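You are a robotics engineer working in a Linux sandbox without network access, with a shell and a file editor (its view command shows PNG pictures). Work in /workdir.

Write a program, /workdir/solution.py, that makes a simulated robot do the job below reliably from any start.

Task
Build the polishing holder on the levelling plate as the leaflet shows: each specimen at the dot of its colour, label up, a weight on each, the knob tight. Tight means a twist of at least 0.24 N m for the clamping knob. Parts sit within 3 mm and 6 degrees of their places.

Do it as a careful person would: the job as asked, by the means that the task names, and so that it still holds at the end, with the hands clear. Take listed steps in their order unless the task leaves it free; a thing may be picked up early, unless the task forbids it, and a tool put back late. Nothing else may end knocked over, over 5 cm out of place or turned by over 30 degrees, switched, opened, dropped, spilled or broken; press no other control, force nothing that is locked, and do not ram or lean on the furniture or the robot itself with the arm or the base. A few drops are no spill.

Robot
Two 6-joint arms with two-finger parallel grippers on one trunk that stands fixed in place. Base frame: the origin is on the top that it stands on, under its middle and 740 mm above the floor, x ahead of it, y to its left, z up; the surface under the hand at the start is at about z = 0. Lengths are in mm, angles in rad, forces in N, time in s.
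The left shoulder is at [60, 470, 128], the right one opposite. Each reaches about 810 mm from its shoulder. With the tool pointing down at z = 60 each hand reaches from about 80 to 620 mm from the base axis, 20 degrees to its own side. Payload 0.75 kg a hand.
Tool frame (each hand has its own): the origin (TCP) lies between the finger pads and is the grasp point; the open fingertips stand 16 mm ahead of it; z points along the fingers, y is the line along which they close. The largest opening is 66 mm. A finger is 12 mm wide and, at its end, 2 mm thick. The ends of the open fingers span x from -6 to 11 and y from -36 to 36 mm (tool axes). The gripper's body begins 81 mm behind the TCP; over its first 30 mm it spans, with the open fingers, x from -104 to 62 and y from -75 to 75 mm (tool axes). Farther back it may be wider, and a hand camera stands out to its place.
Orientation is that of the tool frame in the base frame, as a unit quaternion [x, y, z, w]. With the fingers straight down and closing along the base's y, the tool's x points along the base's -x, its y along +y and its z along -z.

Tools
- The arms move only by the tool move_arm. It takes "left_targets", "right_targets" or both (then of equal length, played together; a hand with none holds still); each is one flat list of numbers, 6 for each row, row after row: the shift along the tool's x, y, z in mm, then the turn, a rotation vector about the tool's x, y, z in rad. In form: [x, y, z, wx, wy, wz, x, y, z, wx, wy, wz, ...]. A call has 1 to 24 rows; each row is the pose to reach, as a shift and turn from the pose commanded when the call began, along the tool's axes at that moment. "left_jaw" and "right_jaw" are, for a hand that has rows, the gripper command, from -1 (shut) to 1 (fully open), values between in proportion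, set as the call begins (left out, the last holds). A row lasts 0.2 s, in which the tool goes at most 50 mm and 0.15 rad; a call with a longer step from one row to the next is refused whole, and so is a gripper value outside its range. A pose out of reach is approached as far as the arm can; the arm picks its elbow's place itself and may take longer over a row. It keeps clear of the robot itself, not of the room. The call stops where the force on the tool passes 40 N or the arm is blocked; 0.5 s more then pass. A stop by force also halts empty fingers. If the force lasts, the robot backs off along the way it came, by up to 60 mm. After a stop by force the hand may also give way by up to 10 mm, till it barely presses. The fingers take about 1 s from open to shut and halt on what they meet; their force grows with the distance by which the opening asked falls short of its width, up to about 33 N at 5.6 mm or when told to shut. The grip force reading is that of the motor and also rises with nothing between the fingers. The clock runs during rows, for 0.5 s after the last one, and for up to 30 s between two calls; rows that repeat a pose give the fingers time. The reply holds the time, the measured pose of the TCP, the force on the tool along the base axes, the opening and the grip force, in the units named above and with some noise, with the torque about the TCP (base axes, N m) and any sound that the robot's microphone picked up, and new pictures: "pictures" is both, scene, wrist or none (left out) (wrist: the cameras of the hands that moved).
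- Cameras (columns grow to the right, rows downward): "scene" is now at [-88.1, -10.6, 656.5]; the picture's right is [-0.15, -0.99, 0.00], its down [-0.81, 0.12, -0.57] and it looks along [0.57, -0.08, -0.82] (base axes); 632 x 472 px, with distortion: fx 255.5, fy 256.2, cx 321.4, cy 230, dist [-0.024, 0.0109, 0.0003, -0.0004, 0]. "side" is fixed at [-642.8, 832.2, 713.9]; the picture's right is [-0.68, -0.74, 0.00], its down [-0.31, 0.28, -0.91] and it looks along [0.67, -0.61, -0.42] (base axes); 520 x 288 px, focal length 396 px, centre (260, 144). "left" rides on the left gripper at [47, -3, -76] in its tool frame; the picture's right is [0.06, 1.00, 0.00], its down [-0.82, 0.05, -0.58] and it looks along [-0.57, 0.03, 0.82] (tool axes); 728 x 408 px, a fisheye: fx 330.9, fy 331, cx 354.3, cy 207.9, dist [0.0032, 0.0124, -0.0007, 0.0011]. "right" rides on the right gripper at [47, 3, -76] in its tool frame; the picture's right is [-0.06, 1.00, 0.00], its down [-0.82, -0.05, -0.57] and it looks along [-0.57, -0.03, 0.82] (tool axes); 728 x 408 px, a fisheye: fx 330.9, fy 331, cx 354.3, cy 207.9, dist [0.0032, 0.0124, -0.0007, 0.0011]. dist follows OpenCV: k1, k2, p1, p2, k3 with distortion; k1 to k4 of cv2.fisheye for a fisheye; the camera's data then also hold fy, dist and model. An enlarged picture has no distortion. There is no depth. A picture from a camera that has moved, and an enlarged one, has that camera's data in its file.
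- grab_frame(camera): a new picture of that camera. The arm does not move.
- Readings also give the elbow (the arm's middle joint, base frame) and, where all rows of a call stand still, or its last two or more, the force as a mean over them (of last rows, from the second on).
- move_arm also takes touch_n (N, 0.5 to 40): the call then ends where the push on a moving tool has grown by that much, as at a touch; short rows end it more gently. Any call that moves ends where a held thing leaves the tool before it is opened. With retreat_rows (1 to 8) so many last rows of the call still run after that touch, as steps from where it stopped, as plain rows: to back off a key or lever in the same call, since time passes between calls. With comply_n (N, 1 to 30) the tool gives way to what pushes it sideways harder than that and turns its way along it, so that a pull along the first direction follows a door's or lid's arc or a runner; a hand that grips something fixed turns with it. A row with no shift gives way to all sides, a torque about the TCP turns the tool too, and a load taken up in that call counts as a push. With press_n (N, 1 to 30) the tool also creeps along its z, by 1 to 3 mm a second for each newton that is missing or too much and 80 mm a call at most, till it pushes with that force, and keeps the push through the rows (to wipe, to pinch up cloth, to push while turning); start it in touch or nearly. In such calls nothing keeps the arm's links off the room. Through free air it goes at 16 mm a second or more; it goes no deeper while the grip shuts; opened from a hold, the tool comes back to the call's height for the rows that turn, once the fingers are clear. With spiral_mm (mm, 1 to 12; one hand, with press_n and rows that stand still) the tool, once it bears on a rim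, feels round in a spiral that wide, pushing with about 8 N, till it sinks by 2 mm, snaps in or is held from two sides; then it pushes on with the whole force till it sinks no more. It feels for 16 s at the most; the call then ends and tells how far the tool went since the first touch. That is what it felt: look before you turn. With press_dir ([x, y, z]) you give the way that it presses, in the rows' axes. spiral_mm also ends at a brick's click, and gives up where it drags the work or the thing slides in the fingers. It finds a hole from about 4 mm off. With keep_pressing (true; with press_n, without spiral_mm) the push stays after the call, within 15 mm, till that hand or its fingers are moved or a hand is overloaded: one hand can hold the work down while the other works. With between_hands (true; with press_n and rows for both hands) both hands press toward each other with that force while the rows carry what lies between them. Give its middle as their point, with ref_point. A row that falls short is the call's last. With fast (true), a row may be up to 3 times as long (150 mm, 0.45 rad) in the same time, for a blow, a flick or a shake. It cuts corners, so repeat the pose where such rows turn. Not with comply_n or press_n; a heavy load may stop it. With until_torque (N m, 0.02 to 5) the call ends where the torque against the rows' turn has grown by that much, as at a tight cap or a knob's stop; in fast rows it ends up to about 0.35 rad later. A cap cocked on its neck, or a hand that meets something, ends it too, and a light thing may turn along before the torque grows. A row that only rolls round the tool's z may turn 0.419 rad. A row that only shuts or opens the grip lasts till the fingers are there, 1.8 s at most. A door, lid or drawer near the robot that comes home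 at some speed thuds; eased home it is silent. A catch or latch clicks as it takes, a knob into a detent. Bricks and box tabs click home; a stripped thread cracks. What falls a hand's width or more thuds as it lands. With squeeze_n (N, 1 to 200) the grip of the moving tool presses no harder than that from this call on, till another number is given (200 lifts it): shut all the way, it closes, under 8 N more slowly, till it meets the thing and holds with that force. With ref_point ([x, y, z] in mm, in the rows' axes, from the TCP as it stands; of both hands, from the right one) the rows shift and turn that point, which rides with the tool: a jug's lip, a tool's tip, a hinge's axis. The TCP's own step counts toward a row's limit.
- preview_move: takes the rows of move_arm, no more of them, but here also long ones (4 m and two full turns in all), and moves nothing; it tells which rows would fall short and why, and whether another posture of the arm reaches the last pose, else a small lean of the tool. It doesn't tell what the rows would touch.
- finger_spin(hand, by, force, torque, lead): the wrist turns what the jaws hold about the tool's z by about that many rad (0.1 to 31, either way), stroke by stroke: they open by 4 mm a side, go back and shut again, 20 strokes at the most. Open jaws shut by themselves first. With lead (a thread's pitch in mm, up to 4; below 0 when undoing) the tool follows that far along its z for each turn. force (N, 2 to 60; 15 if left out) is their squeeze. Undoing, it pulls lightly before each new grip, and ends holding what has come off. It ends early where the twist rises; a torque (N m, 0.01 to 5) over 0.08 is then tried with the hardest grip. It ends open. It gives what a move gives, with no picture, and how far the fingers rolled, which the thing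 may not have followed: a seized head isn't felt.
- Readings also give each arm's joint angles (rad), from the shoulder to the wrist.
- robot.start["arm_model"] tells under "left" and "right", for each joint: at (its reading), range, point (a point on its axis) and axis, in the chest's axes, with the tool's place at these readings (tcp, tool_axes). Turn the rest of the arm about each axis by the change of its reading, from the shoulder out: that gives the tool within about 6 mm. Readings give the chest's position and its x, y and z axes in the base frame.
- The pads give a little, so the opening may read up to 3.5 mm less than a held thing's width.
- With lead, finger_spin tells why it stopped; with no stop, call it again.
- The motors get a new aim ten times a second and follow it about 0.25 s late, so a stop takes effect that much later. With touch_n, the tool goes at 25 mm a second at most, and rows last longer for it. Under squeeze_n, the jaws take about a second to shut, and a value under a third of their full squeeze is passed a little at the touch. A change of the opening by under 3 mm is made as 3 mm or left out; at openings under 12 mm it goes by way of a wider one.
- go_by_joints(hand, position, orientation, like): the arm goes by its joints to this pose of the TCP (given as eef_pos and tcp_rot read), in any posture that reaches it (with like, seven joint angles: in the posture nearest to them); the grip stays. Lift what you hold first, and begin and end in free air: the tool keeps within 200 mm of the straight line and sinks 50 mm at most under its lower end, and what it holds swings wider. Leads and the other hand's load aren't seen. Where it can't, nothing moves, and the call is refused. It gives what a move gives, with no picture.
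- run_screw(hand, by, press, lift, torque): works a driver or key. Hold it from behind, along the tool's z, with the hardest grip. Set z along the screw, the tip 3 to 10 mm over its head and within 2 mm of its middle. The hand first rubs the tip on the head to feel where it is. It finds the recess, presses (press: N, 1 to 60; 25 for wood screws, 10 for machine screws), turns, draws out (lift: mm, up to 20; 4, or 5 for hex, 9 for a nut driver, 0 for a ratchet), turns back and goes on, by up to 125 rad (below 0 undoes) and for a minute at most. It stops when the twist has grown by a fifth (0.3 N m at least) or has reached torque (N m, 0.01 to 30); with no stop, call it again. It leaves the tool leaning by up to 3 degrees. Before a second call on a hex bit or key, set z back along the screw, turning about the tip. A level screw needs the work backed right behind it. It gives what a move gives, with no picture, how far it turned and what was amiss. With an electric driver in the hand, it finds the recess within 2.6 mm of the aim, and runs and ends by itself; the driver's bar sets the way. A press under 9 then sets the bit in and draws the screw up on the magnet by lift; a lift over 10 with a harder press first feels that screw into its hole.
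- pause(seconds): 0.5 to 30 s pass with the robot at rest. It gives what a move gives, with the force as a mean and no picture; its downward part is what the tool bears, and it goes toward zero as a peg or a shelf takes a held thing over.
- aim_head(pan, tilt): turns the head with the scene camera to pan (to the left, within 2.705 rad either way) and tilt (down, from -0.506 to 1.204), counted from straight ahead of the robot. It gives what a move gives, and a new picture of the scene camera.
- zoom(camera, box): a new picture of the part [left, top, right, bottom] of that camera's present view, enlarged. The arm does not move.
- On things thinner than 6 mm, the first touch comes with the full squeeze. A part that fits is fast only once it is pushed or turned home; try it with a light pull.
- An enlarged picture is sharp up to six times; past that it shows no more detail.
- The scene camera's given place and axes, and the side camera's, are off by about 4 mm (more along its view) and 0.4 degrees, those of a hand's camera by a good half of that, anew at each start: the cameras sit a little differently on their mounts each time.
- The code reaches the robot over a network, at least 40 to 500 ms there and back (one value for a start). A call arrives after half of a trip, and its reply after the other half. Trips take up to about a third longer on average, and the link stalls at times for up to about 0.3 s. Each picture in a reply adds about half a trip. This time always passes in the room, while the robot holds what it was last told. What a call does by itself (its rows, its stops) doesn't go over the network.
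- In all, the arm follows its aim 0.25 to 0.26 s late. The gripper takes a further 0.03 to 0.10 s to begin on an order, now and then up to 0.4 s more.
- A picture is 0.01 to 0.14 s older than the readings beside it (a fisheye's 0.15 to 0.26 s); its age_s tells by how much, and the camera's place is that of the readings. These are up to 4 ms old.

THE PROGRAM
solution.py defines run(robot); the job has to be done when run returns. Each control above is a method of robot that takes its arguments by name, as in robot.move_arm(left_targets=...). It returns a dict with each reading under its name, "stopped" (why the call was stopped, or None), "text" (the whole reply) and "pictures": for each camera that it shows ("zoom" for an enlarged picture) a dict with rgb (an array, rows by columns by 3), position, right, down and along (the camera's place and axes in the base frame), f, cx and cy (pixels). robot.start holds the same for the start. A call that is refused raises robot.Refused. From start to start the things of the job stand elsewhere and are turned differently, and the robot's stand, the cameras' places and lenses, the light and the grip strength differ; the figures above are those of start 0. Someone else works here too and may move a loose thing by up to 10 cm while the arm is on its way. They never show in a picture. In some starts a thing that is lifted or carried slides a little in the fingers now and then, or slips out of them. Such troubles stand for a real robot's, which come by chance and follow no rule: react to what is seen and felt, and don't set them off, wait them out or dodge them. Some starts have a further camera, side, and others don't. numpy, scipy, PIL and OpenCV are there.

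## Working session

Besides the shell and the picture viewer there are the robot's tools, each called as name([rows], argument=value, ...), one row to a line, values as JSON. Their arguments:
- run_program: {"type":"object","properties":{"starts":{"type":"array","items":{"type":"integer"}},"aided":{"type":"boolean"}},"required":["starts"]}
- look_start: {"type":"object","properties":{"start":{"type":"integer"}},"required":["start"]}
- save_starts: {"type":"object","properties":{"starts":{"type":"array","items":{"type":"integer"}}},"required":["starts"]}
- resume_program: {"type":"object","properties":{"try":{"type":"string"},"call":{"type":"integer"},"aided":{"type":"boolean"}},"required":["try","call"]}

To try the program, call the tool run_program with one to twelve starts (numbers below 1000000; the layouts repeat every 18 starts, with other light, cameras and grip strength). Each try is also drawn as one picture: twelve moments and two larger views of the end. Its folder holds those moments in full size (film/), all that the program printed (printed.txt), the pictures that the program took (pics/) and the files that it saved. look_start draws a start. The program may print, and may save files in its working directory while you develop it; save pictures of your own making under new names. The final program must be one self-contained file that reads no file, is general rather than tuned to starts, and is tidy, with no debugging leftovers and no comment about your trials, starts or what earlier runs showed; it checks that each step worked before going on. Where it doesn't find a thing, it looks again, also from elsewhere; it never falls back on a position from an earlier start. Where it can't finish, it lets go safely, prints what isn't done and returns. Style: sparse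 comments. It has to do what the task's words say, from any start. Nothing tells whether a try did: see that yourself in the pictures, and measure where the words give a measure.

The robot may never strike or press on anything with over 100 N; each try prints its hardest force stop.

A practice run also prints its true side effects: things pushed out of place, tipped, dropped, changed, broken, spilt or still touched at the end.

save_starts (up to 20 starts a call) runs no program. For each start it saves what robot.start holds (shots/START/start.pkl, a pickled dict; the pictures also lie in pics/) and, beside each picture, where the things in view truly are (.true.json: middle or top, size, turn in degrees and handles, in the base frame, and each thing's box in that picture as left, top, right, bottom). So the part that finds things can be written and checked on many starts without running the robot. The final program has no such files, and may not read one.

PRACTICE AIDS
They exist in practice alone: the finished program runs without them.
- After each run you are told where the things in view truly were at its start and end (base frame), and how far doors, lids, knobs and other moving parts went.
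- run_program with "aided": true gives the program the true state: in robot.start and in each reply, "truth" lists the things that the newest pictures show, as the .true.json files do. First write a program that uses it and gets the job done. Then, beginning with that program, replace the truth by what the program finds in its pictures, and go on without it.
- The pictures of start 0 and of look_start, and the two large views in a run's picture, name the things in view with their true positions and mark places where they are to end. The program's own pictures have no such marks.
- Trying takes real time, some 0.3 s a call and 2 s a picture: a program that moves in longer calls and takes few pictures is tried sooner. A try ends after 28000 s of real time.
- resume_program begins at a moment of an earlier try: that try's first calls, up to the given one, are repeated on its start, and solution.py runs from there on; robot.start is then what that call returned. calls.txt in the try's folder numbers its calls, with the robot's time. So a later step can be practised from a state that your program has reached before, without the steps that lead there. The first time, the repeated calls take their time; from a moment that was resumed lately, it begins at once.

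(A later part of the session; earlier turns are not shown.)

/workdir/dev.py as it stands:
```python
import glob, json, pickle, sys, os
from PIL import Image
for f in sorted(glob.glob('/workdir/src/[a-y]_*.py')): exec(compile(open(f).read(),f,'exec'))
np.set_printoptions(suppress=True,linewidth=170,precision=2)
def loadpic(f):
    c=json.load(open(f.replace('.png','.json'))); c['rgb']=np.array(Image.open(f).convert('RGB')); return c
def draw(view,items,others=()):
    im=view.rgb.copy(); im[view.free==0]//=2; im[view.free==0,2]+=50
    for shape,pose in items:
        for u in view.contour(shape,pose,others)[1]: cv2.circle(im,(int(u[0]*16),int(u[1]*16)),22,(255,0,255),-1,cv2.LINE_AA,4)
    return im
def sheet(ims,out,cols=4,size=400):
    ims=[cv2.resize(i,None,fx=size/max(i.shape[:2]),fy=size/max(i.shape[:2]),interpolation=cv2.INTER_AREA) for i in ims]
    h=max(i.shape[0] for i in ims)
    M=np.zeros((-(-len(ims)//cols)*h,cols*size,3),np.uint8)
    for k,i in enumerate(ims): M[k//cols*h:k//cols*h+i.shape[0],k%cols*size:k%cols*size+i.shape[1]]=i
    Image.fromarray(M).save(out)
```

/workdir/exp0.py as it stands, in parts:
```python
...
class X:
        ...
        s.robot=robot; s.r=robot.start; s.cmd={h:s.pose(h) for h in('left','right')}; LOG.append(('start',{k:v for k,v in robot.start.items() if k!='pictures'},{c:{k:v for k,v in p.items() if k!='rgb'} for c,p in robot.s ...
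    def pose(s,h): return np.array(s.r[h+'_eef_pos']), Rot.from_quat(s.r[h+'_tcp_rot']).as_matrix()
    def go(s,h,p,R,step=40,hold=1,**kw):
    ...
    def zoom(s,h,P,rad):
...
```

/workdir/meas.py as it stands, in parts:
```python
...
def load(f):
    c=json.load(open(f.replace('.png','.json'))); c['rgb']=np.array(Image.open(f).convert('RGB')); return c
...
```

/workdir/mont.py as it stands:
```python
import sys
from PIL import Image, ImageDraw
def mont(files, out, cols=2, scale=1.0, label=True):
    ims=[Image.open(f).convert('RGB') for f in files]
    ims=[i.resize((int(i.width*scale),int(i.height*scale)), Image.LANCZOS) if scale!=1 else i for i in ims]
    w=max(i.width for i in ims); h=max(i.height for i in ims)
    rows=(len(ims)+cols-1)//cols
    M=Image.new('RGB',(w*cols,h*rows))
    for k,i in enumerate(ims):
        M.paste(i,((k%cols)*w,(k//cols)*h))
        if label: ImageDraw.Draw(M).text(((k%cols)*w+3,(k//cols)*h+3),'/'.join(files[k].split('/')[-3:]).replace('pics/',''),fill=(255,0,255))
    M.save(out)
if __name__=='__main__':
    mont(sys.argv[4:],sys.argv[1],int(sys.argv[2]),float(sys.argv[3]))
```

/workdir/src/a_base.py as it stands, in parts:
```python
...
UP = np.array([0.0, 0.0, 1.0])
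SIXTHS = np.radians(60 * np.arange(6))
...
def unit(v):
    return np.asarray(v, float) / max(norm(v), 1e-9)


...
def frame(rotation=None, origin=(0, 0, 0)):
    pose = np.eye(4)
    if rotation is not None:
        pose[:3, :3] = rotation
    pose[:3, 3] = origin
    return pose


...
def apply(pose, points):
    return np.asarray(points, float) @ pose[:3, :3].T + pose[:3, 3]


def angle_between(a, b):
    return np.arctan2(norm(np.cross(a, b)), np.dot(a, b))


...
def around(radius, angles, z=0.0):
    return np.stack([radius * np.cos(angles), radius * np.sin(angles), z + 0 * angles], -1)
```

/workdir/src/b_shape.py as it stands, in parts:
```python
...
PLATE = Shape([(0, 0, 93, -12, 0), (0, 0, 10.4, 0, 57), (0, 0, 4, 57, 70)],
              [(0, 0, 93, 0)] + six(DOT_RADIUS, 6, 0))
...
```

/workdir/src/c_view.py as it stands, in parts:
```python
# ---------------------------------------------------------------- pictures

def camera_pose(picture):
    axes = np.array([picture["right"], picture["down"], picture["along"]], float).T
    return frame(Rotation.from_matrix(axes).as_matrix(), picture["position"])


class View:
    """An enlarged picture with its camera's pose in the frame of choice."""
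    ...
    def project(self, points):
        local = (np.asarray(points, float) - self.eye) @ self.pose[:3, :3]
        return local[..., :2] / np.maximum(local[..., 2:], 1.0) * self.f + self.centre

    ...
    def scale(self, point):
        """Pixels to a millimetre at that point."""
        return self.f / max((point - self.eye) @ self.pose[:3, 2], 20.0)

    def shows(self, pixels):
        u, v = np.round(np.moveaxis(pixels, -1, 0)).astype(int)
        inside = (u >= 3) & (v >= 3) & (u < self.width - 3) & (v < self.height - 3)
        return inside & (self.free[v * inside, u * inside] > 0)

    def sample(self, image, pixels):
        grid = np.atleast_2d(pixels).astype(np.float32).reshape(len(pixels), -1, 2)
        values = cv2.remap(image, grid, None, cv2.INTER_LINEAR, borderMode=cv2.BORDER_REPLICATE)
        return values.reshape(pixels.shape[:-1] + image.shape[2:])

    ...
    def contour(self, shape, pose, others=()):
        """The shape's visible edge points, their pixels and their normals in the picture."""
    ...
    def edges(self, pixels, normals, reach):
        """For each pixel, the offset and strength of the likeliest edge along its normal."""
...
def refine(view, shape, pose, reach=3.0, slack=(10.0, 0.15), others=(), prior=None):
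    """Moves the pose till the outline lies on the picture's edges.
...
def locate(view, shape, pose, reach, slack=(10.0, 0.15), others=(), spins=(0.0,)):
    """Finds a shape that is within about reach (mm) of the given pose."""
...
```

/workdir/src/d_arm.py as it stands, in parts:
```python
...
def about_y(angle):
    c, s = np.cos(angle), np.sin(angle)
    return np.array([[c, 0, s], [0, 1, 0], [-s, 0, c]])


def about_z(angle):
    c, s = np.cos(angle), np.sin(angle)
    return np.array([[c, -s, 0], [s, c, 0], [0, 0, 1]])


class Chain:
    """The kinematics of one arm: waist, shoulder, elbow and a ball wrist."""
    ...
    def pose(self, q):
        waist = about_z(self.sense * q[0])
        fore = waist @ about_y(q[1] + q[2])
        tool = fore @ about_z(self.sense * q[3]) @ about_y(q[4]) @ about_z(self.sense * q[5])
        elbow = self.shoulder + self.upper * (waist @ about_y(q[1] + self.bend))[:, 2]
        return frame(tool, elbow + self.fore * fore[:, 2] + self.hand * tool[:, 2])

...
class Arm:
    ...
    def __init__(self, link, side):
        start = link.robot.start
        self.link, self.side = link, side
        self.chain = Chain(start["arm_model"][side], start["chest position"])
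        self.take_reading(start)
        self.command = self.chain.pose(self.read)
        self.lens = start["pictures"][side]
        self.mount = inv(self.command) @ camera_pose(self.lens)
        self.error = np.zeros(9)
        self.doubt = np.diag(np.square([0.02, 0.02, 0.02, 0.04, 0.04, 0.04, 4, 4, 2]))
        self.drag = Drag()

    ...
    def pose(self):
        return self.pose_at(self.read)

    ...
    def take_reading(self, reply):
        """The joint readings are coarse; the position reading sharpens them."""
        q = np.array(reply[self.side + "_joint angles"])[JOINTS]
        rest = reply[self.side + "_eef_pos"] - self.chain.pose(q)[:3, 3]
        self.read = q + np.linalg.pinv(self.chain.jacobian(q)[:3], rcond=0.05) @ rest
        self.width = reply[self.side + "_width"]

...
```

View /workdir/v/a.png

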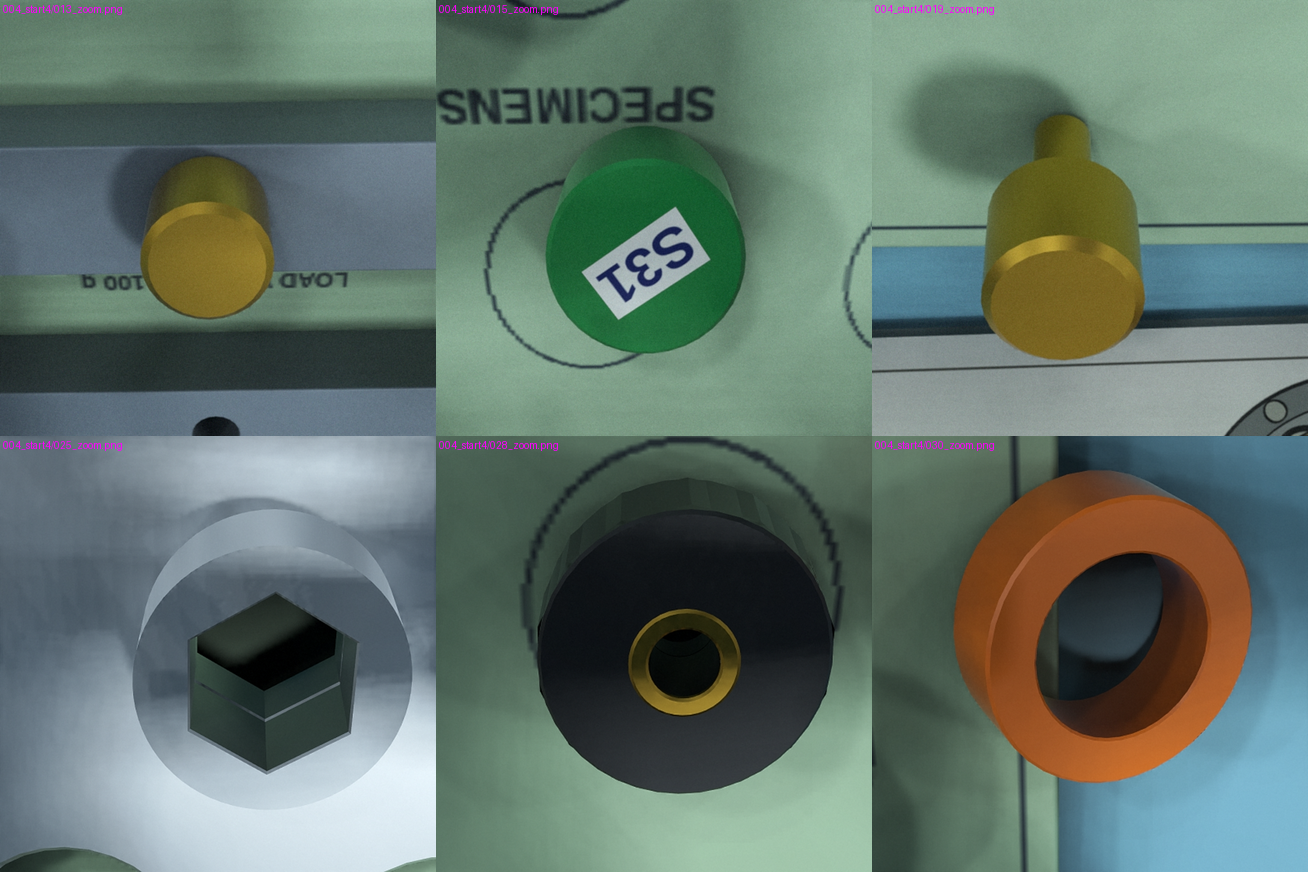

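```bash
cd /workdir && cat >> dev.py <<'EOF'
def truth(n):
    return json.load(open(f'/workdir/shots/{n%18}/pics/000_scene.true.json'))['things']
def surveys():
    for d in sorted(glob.glob('/workdir/runs/00[78]_*')):
        yield int(d.split('start')[1]),[loadpic(f) for f in sorted(glob.glob(d+'/pics/*zoom.png'))]
EOF
cat > an1.py <<'EOF'
from dev import *
from collections import defaultdict
S=defaultdict(list)
for n,pics in surveys():
    vs=[View(c,camera_pose(c)) for c in pics]
    T=truth(n)
    fit=locate(vs[1],PLATE,frame(about_z(np.pi/6),(270,-30,20)),120,spins=(0,))
    py=round(fit.pose[1,3]/50+.2)*50-10
    fix=fit.pose[:3,3]-[270,py,20]
    def px(P):
        P=np.array(P,float)+fix; out=[]
        for v in vs:
            u=v.project(P); u=u[v.shows(u)]
            if len(u): out.append(v.sample(v.rgb,u))
        return np.vstack(out).astype(float) if out else np.zeros((0,3))
    g=lambda c,r,z:[[c[0]+x,c[1]+y,z] for x in np.arange(-r,r+1,1.5) for y in np.arange(-r,r+1,1.5) if np.hypot(x,y)<=r]
    mat=np.median(px(g((430,py+30),25,8)),0); tab=np.median(px(g((110,30),25,0)),0)
    print(n,'support %.2f'%fit.support,fix,'mat',mat,'table',tab,'t/m',tab/mat)
    S['table'].append(px(g((110,130),60,0))/mat); S['mat'].append(px(g((430,py+30),35,8))/mat); S['plate'].append(px(g((230,py),35,20))/mat)
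    S['rack'].append(px([[x,py-230+y,30] for x in (315,325,375,385) for y in (-85,-35,35,85)])/mat)
    for t in T:
        c=t['centre']; top=t['foot_top_z'][1]
        if t['tilt']: continue
        if 'disc' in t['name']: P=[p for p in g(c,33,top-14) if np.hypot(p[0]-c[0],p[1]-c[1])>27]
        elif 'weight' in t['name']: P=g(c,9,top)+g(c,9,top-20)
        elif 'ring' in t['name']: P=list(around(14,np.arange(40),top)+[c[0],c[1],0])
        else: P=list(around(13.5,np.arange(40),top)+[c[0],c[1],0])+list(around(13.5,np.arange(40),top-15)+[c[0],c[1],0])
        S[t['name']].append(px(P)/mat)
for k,v in S.items():
    p=np.vstack(v)*[160,205,165]; hsv=cv2.cvtColor((p[None]/255).astype(np.float32),cv2.COLOR_RGB2HSV)[0]
    h=(hsv[:,0]+30)%360-30
    print('%16s'%k,'H',np.percentile(h,[3,20,50,80,97]).round(),'S',np.percentile(hsv[:,1],[3,20,50,80,97]),'V',np.percentile(hsv[:,2],[3,20,50,80,97]))
EOF
python3 an1.py
```

```text
28 support 0.73 [-3.96  4.41  2.6 ] mat [150. 188. 167.] table [111. 166. 194.] t/m [0.74 0.88 1.16]
31 support 0.72 [-3.44  0.78 -3.13] mat [156. 199. 176.] table [115. 177. 203.] t/m [0.74 0.89 1.15]
33 support 0.74 [-2.14 -4.   -0.54] mat [149. 176. 146.] table [110. 157. 170.] t/m [0.74 0.89 1.16]
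34 support 0.75 [ 1.53 -1.43 -4.65] mat [156. 184. 153.] table [110. 157. 172.] t/m [0.71 0.85 1.12]
18 support 0.78 [-4.1  -2.3  -6.47] mat [178. 209. 185.] table [135. 189. 213.] t/m [0.76 0.9  1.15]
19 support 0.75 [2.65 4.1  5.19] mat [172. 205. 177.] table [128. 182. 201.] t/m [0.74 0.89 1.14]
20 support 0.73 [ 0.35 -5.04 -7.08] mat [161. 190. 169.] table [118. 169. 196.] t/m [0.73 0.89 1.16]
21 support 0.73 [-4.81  0.69  7.51] mat [170. 188. 144.] table [122. 161. 163.] t/m [0.72 0.86 1.13]
23 support 0.70 [ 1.24 -0.36  6.01] mat [159. 191. 165.] table [120. 172. 193.] t/m [0.75 0.9  1.17]
24 support 0.70 [ 1.09  0.24 -6.52] mat [168. 198. 161.] table [124. 174. 187.] t/m [0.74 0.88 1.16]
25 support 0.69 [-1.9   0.58  4.72] mat [193. 215. 178.] table [147. 196. 206.] t/m [0.76 0.91 1.16]
           table H [154. 184. 187. 189. 191.] S [0.15 0.35 0.37 0.38 0.42] V [0.37 0.72 0.76 0.78 0.87]
             mat H [124. 125. 127. 128. 129.] S [0.21 0.21 0.22 0.22 0.23] V [0.78 0.8  0.8  0.81 0.83]
           plate H [162. 168. 174. 178. 188.] S [0.12 0.13 0.13 0.14 0.2 ] V [0.45 0.69 0.76 0.82 0.87]
            rack H [178. 187. 191. 193. 196.] S [0.19 0.21 0.22 0.23 0.26] V [0.35 0.42 0.48 0.52 0.56]
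   specimen disc H [123. 138. 150. 172. 182.] S [0.07 0.09 0.1  0.11 0.12] V [0.9  0.94 0.97 1.   1.04]
      guide disc H [59. 61. 62. 64. 67.] S [0.25 0.26 0.27 0.28 0.29] V [0.63 0.66 0.68 0.7  0.75]
  green specimen H [131. 134. 138. 139. 193.] S [0.11 0.59 0.68 0.71 0.73] V [0.32 0.41 0.57 0.63 0.96]
  black specimen H [134. 167. 184. 192. 200.] S [0.09 0.15 0.18 0.31 0.47] V [0.15 0.17 0.19 0.24 0.89]
     load weight H [50. 52. 54. 60. 64.] S [0.61 0.67 0.7  0.74 0.79] V [0.27 0.34 0.39 0.45 0.66]
 yellow specimen H [ 55.  56.  58.  65. 186.] S [0.11 0.6  0.77 0.81 0.84] V [0.43 0.53 0.76 0.82 0.92]
    red specimen H [  1.   2.   4.  13. 204.] S [0.08 0.53 0.67 0.71 0.74] V [0.33 0.43 0.64 0.72 0.9 ]
   blue specimen H [194. 218. 220. 222. 222.] S [0.14 0.71 0.76 0.78 0.8 ] V [0.4  0.55 0.71 0.74 0.93]
  white specimen H [126. 133. 141. 153. 203.] S [0.08 0.09 0.1  0.18 0.22] V [0.52 0.64 0.9  0.95 1.  ]
   clamping knob H [ 49. 129. 165. 176. 188.] S [0.11 0.13 0.15 0.28 0.77] V [0.11 0.18 0.23 0.26 0.55]
     spacer ring H [28. 28. 29. 30. 34.] S [0.42 0.54 0.61 0.71 0.73] V [0.67 0.8  0.84 0.87 0.88]
```

```bash
cd /workdir
P=runs/009_start4/pics; ls $P/*zoom.png | tr '\n' ' '; python3 mont.py v/a.png 2 0.7 $(ls $P/*zoom.png | sed -n '3p;9p;12p') shots/3/pics/000_right.png
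```

```text
runs/009_start4/pics/014_zoom.png runs/009_start4/pics/015_zoom.png runs/009_start4/pics/016_zoom.png runs/009_start4/pics/020_zoom.png runs/009_start4/pics/021_zoom.png runs/009_start4/pics/022_zoom.png runs/009_start4/pics/026_zoom.png runs/009_start4/pics/027_zoom.png runs/009_start4/pics/028_zoom.png runs/009_start4/pics/034_zoom.png runs/009_start4/pics/035_zoom.png runs/009_start4/pics/036_zoom.png 
```

View /workdir/v/a.png

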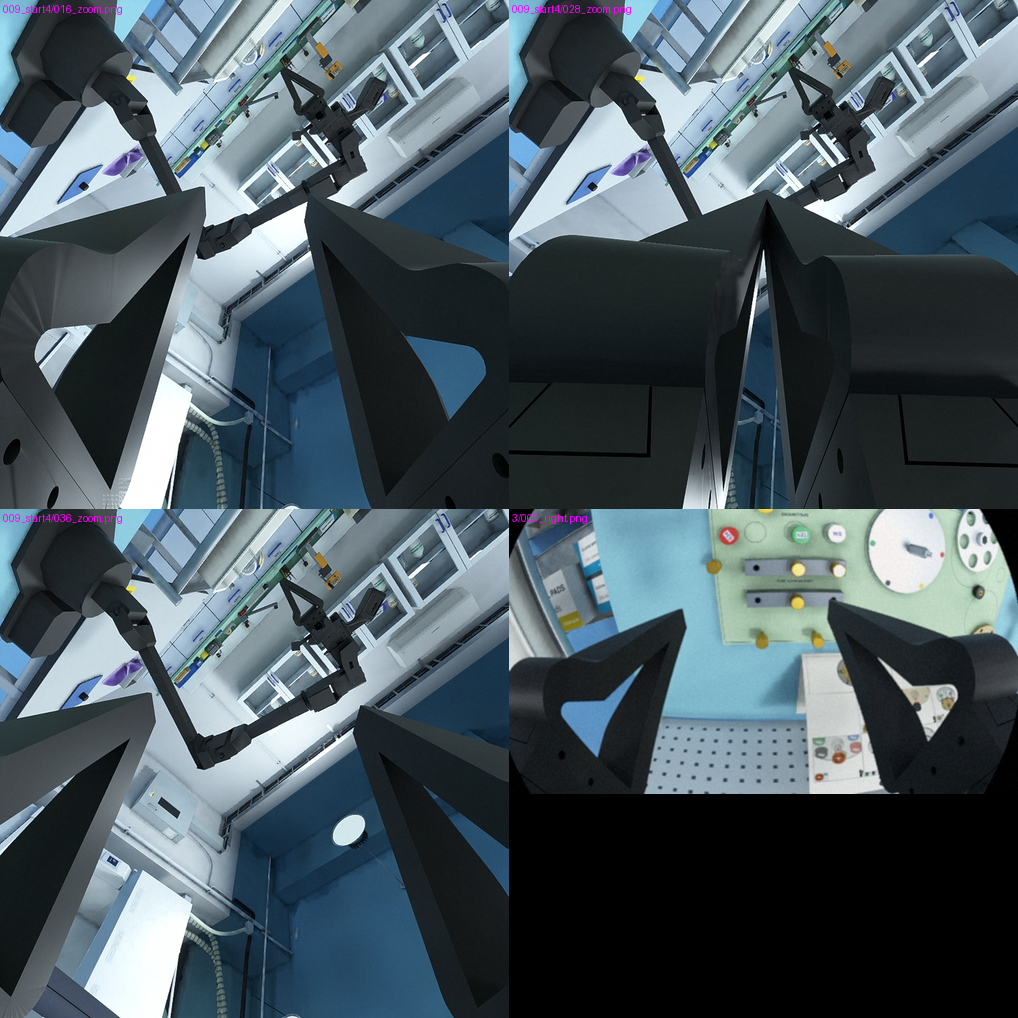

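```bash
cd /workdir && cat >> dev.py <<'EOF'
def pinhole(c,f=520,n=728):
    K=np.array([[c['f'],0,c['cx']-.5],[0,c['fy'],c['cy']-.5],[0,0,1]]); P=np.array([[f,0,n/2-.5],[0,f,n/2-.5],[0,0,1]])
    m=cv2.fisheye.initUndistortRectifyMap(K,np.array(c['dist'],float),np.eye(3),P,(n,n),cv2.CV_32FC1)
    return dict(c,rgb=cv2.remap(c['rgb'],*m,cv2.INTER_CUBIC),f=f,cx=n/2,cy=n/2)
EOF
cat > an1.py <<'EOF'
from dev import *
from scipy.optimize import least_squares
class Lines:
    radius=40
    def __init__(s,p,w):
        xa,ya,za,xb,yb,zb,x1,y1,x2,y2=p; P=[];T=[]
        for sg in(-1,1):
            for a,b,k in (((xa,ya,za),(x1,y1,-20),np.linspace(.04,.8,24)),((xb,yb,zb),(x2,y2,-40),np.linspace(.04,.6,24)),((xa,yb,za),(xb,yb,zb),np.linspace(.25,.75,8))):
                a,b=((np.array(c)+[0,w/2,0])*[1,sg,1] for c in(a,b)); P.append(a+k[:,None]*(b-a)); T.append(np.tile(unit(b-a),(len(k),1)))
        s.P,s.T=np.vstack(P),np.vstack(T)
    def outline(s,eye): return s.P,s.T
V=[]
for n in range(18):
    st=pickle.load(open(f'shots/{n}/start.pkl','rb'))
    for side in('left','right'):
        ch=Chain(st['arm_model'][side],st['chest position']); T=frame(Rotation.from_quat(st[side+'_tcp_rot']).as_matrix(),st[side+'_eef_pos'])
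        c=pinhole(st['pictures'][side]); V.append((View(c,inv(T)@camera_pose(c)),st[side+'_width'],len(V)))
        if n==4 and side=='left': M=V[-1][0].pose; k4=V[-1][2]
print(np.array([v.pose[:3,3] for v,_,_ in V[:6]]))
for f,w in(('016',33.1),('036',66)): V.append((View(loadpic(f'runs/009_start4/pics/{f}_zoom.png'),M),w,k4))
p=np.array([7,1,16,-3,0,16,15,18,-25,5.]); O=np.zeros((36,3))
for it in range(6):
    obs=[]
    for v,w,k in V:
        L=Lines(p,w)
        fit=locate(v,L,frame(None,O[k]),7 if it<3 else 2,(4,.002)); O[k]=fit.pose[:3,3]
        _,px,nr=v.contour(L,fit.pose); keep=v.shows(v.project(L.P+O[k]))
        o,s=v.edges(px,nr,[10,8,5,3,3,3][it]); obs.append((px+o[:,None]*nr,nr,keep,s/(s+10),fit.support))
    def res(x):
        q=x[:10]; Ok=x[10:].reshape(-1,3); r=[]
        for (v,w,k),(e,nr,keep,wt,_) in zip(V,obs): r.append(((v.project(Lines(q,w).P+Ok[k])[keep]-e)*nr).sum(1)*wt)
        return np.r_[np.concatenate(r),Ok.mean(0)*100,(q-[7,1,16,-3,0,16,15,18,-25,5])*[.1,.1,3,.1,3,3,.1,.1,.1,.1]]
    x=least_squares(res,np.r_[p,O.ravel()],loss='soft_l1',f_scale=.5,max_nfev=8).x; p=x[:10]; O=x[10:].reshape(-1,3)
    print(p,np.round(np.percentile([o[-1] for o in obs],[0,20,50,100]),2))
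print(O.std(0)); print((O@V[0][0].pose[:3,:3]).std(0),abs(O).max(0))
sheet([draw(v,[(Lines(p,w),frame(None,O[k]))])[200:560] for v,w,k in (V[0],V[7],V[-1],V[-2])],'v/a.png',2,600)
EOF
python3 an1.py
```

```text
[[ 47.22  -2.8  -76.74]
 [ 47.71   2.79 -76.04]
 [ 47.17  -2.85 -76.14]
 [ 46.7    2.99 -75.84]
 [ 47.1   -2.67 -76.74]
 [ 46.06   3.47 -76.29]]
[  7.21   1.21  16.46  -2.3   -0.74  16.37  14.26  17.93 -24.45   5.88] [0.4  0.47 0.5  0.56]
[  7.84   3.22  15.43  -1.55  -0.05  15.54  15.03  18.28 -19.99   4.62] [0.78 0.89 0.93 0.98]
[  8.03   3.1   15.05  -1.41  -0.02  15.15  15.12  18.05 -19.66   4.59] [0.79 0.91 0.94 0.98]
[  8.07   3.11  15.    -1.36  -0.03  15.1   15.14  18.05 -19.61   4.58] [0.79 0.91 0.95 0.98]
[  8.11   3.09  14.87  -1.29  -0.08  14.98  15.18  17.9  -19.47   4.51] [0.79 0.91 0.95 0.98]
[  8.15   3.04  14.81  -1.27  -0.1   14.92  15.21  17.79 -19.43   4.49] [0.78 0.91 0.95 0.98]
[1.86 1.29 2.38]
[1.3  1.57 2.58] [3.76 3.3  4.77]
```

```bash
cd /workdir
cat > src/b_shape.py <<'EOF'
# ---------------------------------------------------------------- shapes

def segment(start, end, fractions):
    """Points along a straight edge, with their tangents."""
    start, end = np.asarray(start, float), np.asarray(end, float)
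    return start + np.outer(fractions, end - start), np.tile(unit(end - start), (len(fractions), 1))


def joined(pieces):
    return tuple(np.vstack(column) for column in zip(*pieces))


class Shape:
    """Upright cylinders (x, y, radius, bottom, top) and visible circles (x, y, radius, z)."""

    def __init__(self, solids, circles=(), flanks=()):
        self.solids = np.array(solids, float)
        self.circles, self.flanks = circles, flanks
        self.radius = (np.hypot(*self.solids[:, :2].T) + self.solids[:, 2]).max()
        self.size = np.hypot(self.radius, abs(self.solids[:, 3:]).max())
        self.skin, self.flesh = (
            np.vstack([around(radius - inset, np.arange(16) * np.pi / 8, z) + [x, y, 0]
                       for x, y, radius, bottom, top in solids for z in (bottom + inset, top - inset)])
            for inset in (0, 2.5))

    def hides(self, points, eye, grow=0.0):
        hidden = np.zeros(len(points), bool)
        way = eye - points
        a = np.maximum((way[:, :2] ** 2).sum(1), 1e-9)
        rise = np.where(abs(way[:, 2]) < 1e-6, 1e-6, way[:, 2])
        for x, y, radius, bottom, top in self.solids:
            off = points[:, :2] - [x, y]
            b = (off * way[:, :2]).sum(1)
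            room = b * b - a * ((off ** 2).sum(1) - (radius + grow) ** 2)
            root = np.sqrt(np.maximum(room, 0))
            t0, t1 = (bottom - grow - points[:, 2]) / rise, (top + grow - points[:, 2]) / rise
            enter = np.maximum(np.maximum((-b - root) / a, np.minimum(t0, t1)), 0)
            leave = np.minimum(np.minimum((-b + root) / a, np.maximum(t0, t1)), 1)
            hidden |= (room > 0) & (leave > enter)
        return hidden

    def outline(self, eye):
        """Points and tangents of the edges that are seen from eye."""
        pieces = []
        for x, y, radius, z in self.circles:
            angles = np.linspace(0, 2 * np.pi, int(12 * radius ** 0.5), endpoint=False)
            pieces.append((around(radius, angles, z) + [x, y, 0], around(1, angles + np.pi / 2)))
        distance = np.hypot(eye[0], eye[1])
        for radius, bottom, top in self.flanks:
            for side in (-1, 1) if distance > 1.2 * radius else ():
                angle = np.arctan2(eye[1], eye[0]) + side * np.arccos(radius / distance)
                slope = np.sin(angle_between(eye, UP))
                count = int((top - bottom) * slope / 2) + 1
                pieces.append(segment(around(radius, angle, bottom), around(radius, angle, top),
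                                      (np.arange(count) + 1) / (count + 1)))
        points, tangents = joined(pieces)
        seen = ~self.hides(points, eye, -0.3)
        return points[seen], tangents[seen]

    def distance(self, points):
        """From each point to the nearest solid; negative inside."""
        s = self.solids[:, None, :]
        across = np.hypot(points[:, 0] - s[..., 0], points[:, 1] - s[..., 1]) - s[..., 2]
        along = np.maximum(s[..., 3] - points[:, 2], points[:, 2] - s[..., 4])
        outside = np.hypot(np.maximum(across, 0), np.maximum(along, 0))
        return (outside + np.minimum(np.maximum(across, along), 0)).min(0)


class Block:
    def __init__(self, *sides):
        self.half = np.array(sides) / 2
        self.radius, self.size = self.half[:2].min(), norm(self.half)
        self.skin = self.half * [(x, y, z) for z in (1, -1)
                                 for x, y in ((1, 1), (1, -1), (-1, -1), (-1, 1))]
        self.flesh = self.half * [(x, y, 1) for x in (-0.7, 0.7) for y in np.linspace(-0.95, 0.95, 20)]

    def hides(self, points, eye, grow=0.0):
        way = np.where(abs(eye - points) < 1e-6, 1e-6, eye - points)
        t0, t1 = (-self.half - grow - points) / way, (self.half + grow - points) / way
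        return np.minimum(t0, t1).max(1).clip(min=0) < np.maximum(t0, t1).min(1).clip(max=1)

    def outline(self, eye):
        corners = self.skin[:4]
        return joined(segment(a, b, np.linspace(0.1, 0.9, int(8 + norm(a - b) / 8)))
                      for a, b in zip(corners, np.roll(corners, 1, 0)))

    def distance(self, points):
        beyond = abs(points) - self.half
        return norm(np.maximum(beyond, 0), axis=1) + np.minimum(beyond.max(1), 0)


class Gripper:
    """The gripper at one opening, in the tool frame: balls that wrap it, and its fingers' edges."""

    SECTIONS = [(16, -1.5, 8, 0, 2.5), (8, -4, 10, 0.5, 6), (0, -6.5, 11.5, 1, 9.5),
                (-10, -10, 13.5, 2, 14), (-20, -14, 15.5, 3, 18), (-30, -19, 18, 3.5, 23),
                (-40, -23, 22, 4.5, 26.5), (-52, -28, 31, 5.5, 29), (-65, -21, 21, 6, 29)]
    BODY = ([(x, y, -90, 20) for x in (-10, 10) for y in range(-64, 65, 16)]
            + [(x, y, z, 20) for x, z in ((-35, -100), (-55, -128), (-80, -112), (-100, -112),
                                          (-105, -128), (20, -120)) for y in (-14, 14)]
            + [(48, 0, -82, 19)] + [(0, 0, z, 55) for z in (-170, -205)])
    radius = 40.0

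    def __init__(self, width):
        self.sides = [(np.array([0, side * width / 2, 0]), np.array([1, side, 1])) for side in (-1, 1)]
        finger = np.array([(x, y, z) for z, x0, x1, y0, y1 in self.SECTIONS
                           for x in (x0, (x0 + x1) / 2, x1) for y in (y0, y1)])
        self.fingers = [base + finger * mirror for base, mirror in self.sides]
        self.points = np.vstack(self.fingers + [np.array(self.BODY)[:, :3]])
        self.margins = np.r_[np.tile((16 - finger[:, 2]) / 30, 2), np.array(self.BODY)[:, 3]]

    def outline(self, eye):
        edges = [((8.15, 3.05, 14.8), (15.2, 17.8, -20), np.linspace(0.04, 0.8, 24)),
                 ((-1.3, -0.1, 14.9), (-19.4, 4.5, -40), np.linspace(0.04, 0.6, 24)),
                 ((8.15, -0.1, 14.8), (-1.3, -0.1, 14.9), np.linspace(0.25, 0.75, 8))]
        return joined(segment(base + mirror * a, base + mirror * b, fractions)
                      for base, mirror in self.sides for a, b, fractions in edges)


def centred(*circles):
    return [(0, 0, radius, z) for radius, z in circles]


def sixfold(at, radius, z):
    return [(x, y, radius, z) for x, y, _ in around(at, SIXTHS)]


def turned(solids, circles):
    """A shape from stacked cylinders (radius, bottom, top)."""
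    return Shape([(0, 0) + solid for solid in solids], circles, solids)


# Sizes in mm. A loose part has its origin in its middle; the plate has it on its top face.
PITCH_RADIUS, DOT_RADIUS, PLATE_HEIGHT, MAT_HEIGHT = 56.0, 86.0, 20.0, 8.0
PLATE = Shape([(0, 0, 93, -12, 0), (0, 0, 10.4, 0, 57), (0, 0, 4, 57, 70)],
              centred((93, 0)) + sixfold(DOT_RADIUS, 6, 0))
DISC = Shape([(0, 0, 78, -12, -2), (0, 0, 16, -2, 12)],
             centred((78, -2), (16, 12)) + sixfold(PITCH_RADIUS, 17.5, -2))
GUIDE = Shape([(0, 0, 68, -11, -3), (0, 0, 16, -3, 11)],
              centred((68, -3), (16, 11)) + sixfold(PITCH_RADIUS, 5.4, -4))
SPECIMEN = turned([(16, -12, 12)], centred((16, 11.6), (16, -11.6)))
RING = turned([(17, -6, 6)], centred((17, 5.4), (17, -5.4), (11, 6), (11, -6)))
KNOB = turned([(17, -3, 9), (10, -9, -3)], centred((16.8, 8.6), (16.8, -3), (6.3, 9), (4.1, 9), (10, -9)))
WEIGHT = turned([(12, -1, 23), (5, -23, -1)], centred((12, 21.5), (10.5, 23), (12, -1), (5, -22.5)))
RACK = Block(26, 184, 22)


EOF
cat > an1.py <<'EOF'
from dev import *
import copy
from scipy.optimize import minimize
P='runs/004_start4/pics/%s_zoom.png'
T={t['name']+str(i):t for i,t in enumerate(truth(4))}
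ims=[]
for f,shape,c,R in (('013',WEIGHT,(320,-240,32),None),('015',SPECIMEN,(246,-228,20),None),('019',WEIGHT,(460,-199,31),None),('028',KNOB,(285,325,17),None),('030',RING,(268,376,12),about_z(np.pi/2)@about_y(.33))):
    pic=loadpic(P%f); v=View(pic,camera_pose(pic))
    fit=locate(v,shape,frame(R,c),25,(15,.2))
    fit=refine(v,shape,fit.pose,1.5,(15,.2))
    print(f,fit.support,fit.count,fit.pose[:3,3],fit.pose[:3,2],v.scale(fit.pose[:3,3]))
    ims.append(draw(v,[(shape,fit.pose)]))
    eye=apply(inv(fit.pose),v.eye)
    for circ in shape.circles:
        s=copy.copy(shape); s.circles=[circ]; s.flanks=[]
        pts,px,nr=v.contour(s,fit.pose)
        if len(px)>3:
            o,st=v.edges(px,nr,1.0*v.scale(fit.pose[:3,3])); mid=v.project(apply(fit.pose,[0,0,circ[3]])); sg=np.sign(((px-mid)*nr).sum(1))
            print('   ',circ,len(px),'out by',np.percentile(o*sg/v.scale(fit.pose[:3,3]),[15,50,85]),'strength %.0f'%np.median(st))
sheet(ims,'v/a.png',3,430)
EOF
python3 an1.py
```

```text
013 0.7340326510790625 100 [ 318.72 -242.73   34.61] [-0.02  0.    1.  ] 8.238097847297993
    (0, 0, 12, 21.5) 25 out by [-0.06  0.02  0.07] strength 31
    (0, 0, 10.5, 23) 38 out by [-0.11 -0.01  0.19] strength 24
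    (0, 0, 12, -1) 21 out by [-0.03  0.04  0.25] strength 16
    (0, 0, 5, -22.5) 6 out by [-0.38 -0.01  0.04] strength 18
015 0.8202173635385801 78 [ 244.71 -229.79   22.91] [0.02 0.01 1.  ] 9.62707597127179
    (0, 0, 16, 11.6) 48 out by [-0.03  0.    0.02] strength 29
    (0, 0, 16, -11.6) 22 out by [-0.05  0.03  0.1 ] strength 8
019 0.7191537365627593 118 [ 457.59 -203.03   31.53] [ 0.03 -0.    1.  ] 10.32883145809102
    (0, 0, 12, 21.5) 23 out by [-0.02  0.02  0.04] strength 22
    (0, 0, 10.5, 23) 38 out by [-0.04 -0.01  0.06] strength 14
    (0, 0, 12, -1) 22 out by [-0.69 -0.02  0.97] strength 8
    (0, 0, 5, -22.5) 15 out by [-0.03 -0.    0.03] strength 12
028 0.8479287007418065 130 [280.72 328.52  20.43] [ 0.05 -0.01  1.  ] 13.896032406684881
    (0, 0, 16.8, 8.6) 49 out by [-0.05 -0.01  0.04] strength 67
    (0, 0, 16.8, -3) 21 out by [-0.03  0.01  0.19] strength 15
    (0, 0, 6.3, 9) 30 out by [-0.14  0.09  0.11] strength 60
    (0, 0, 4.1, 9) 24 out by [-0.04 -0.02  0.  ] strength 57
030 0.8156277048584468 120 [263.66 377.81  14.3 ] [0.02 0.39 0.92] 13.965006092125416
    (0, 0, 17, 5.4) 49 out by [-0.11 -0.02  0.03] strength 34
    (0, 0, 17, -5.4) 24 out by [-0.02  0.05  0.08] strength 24
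    (0, 0, 11, 6) 39 out by [-0.25 -0.09  0.14] strength 35
```

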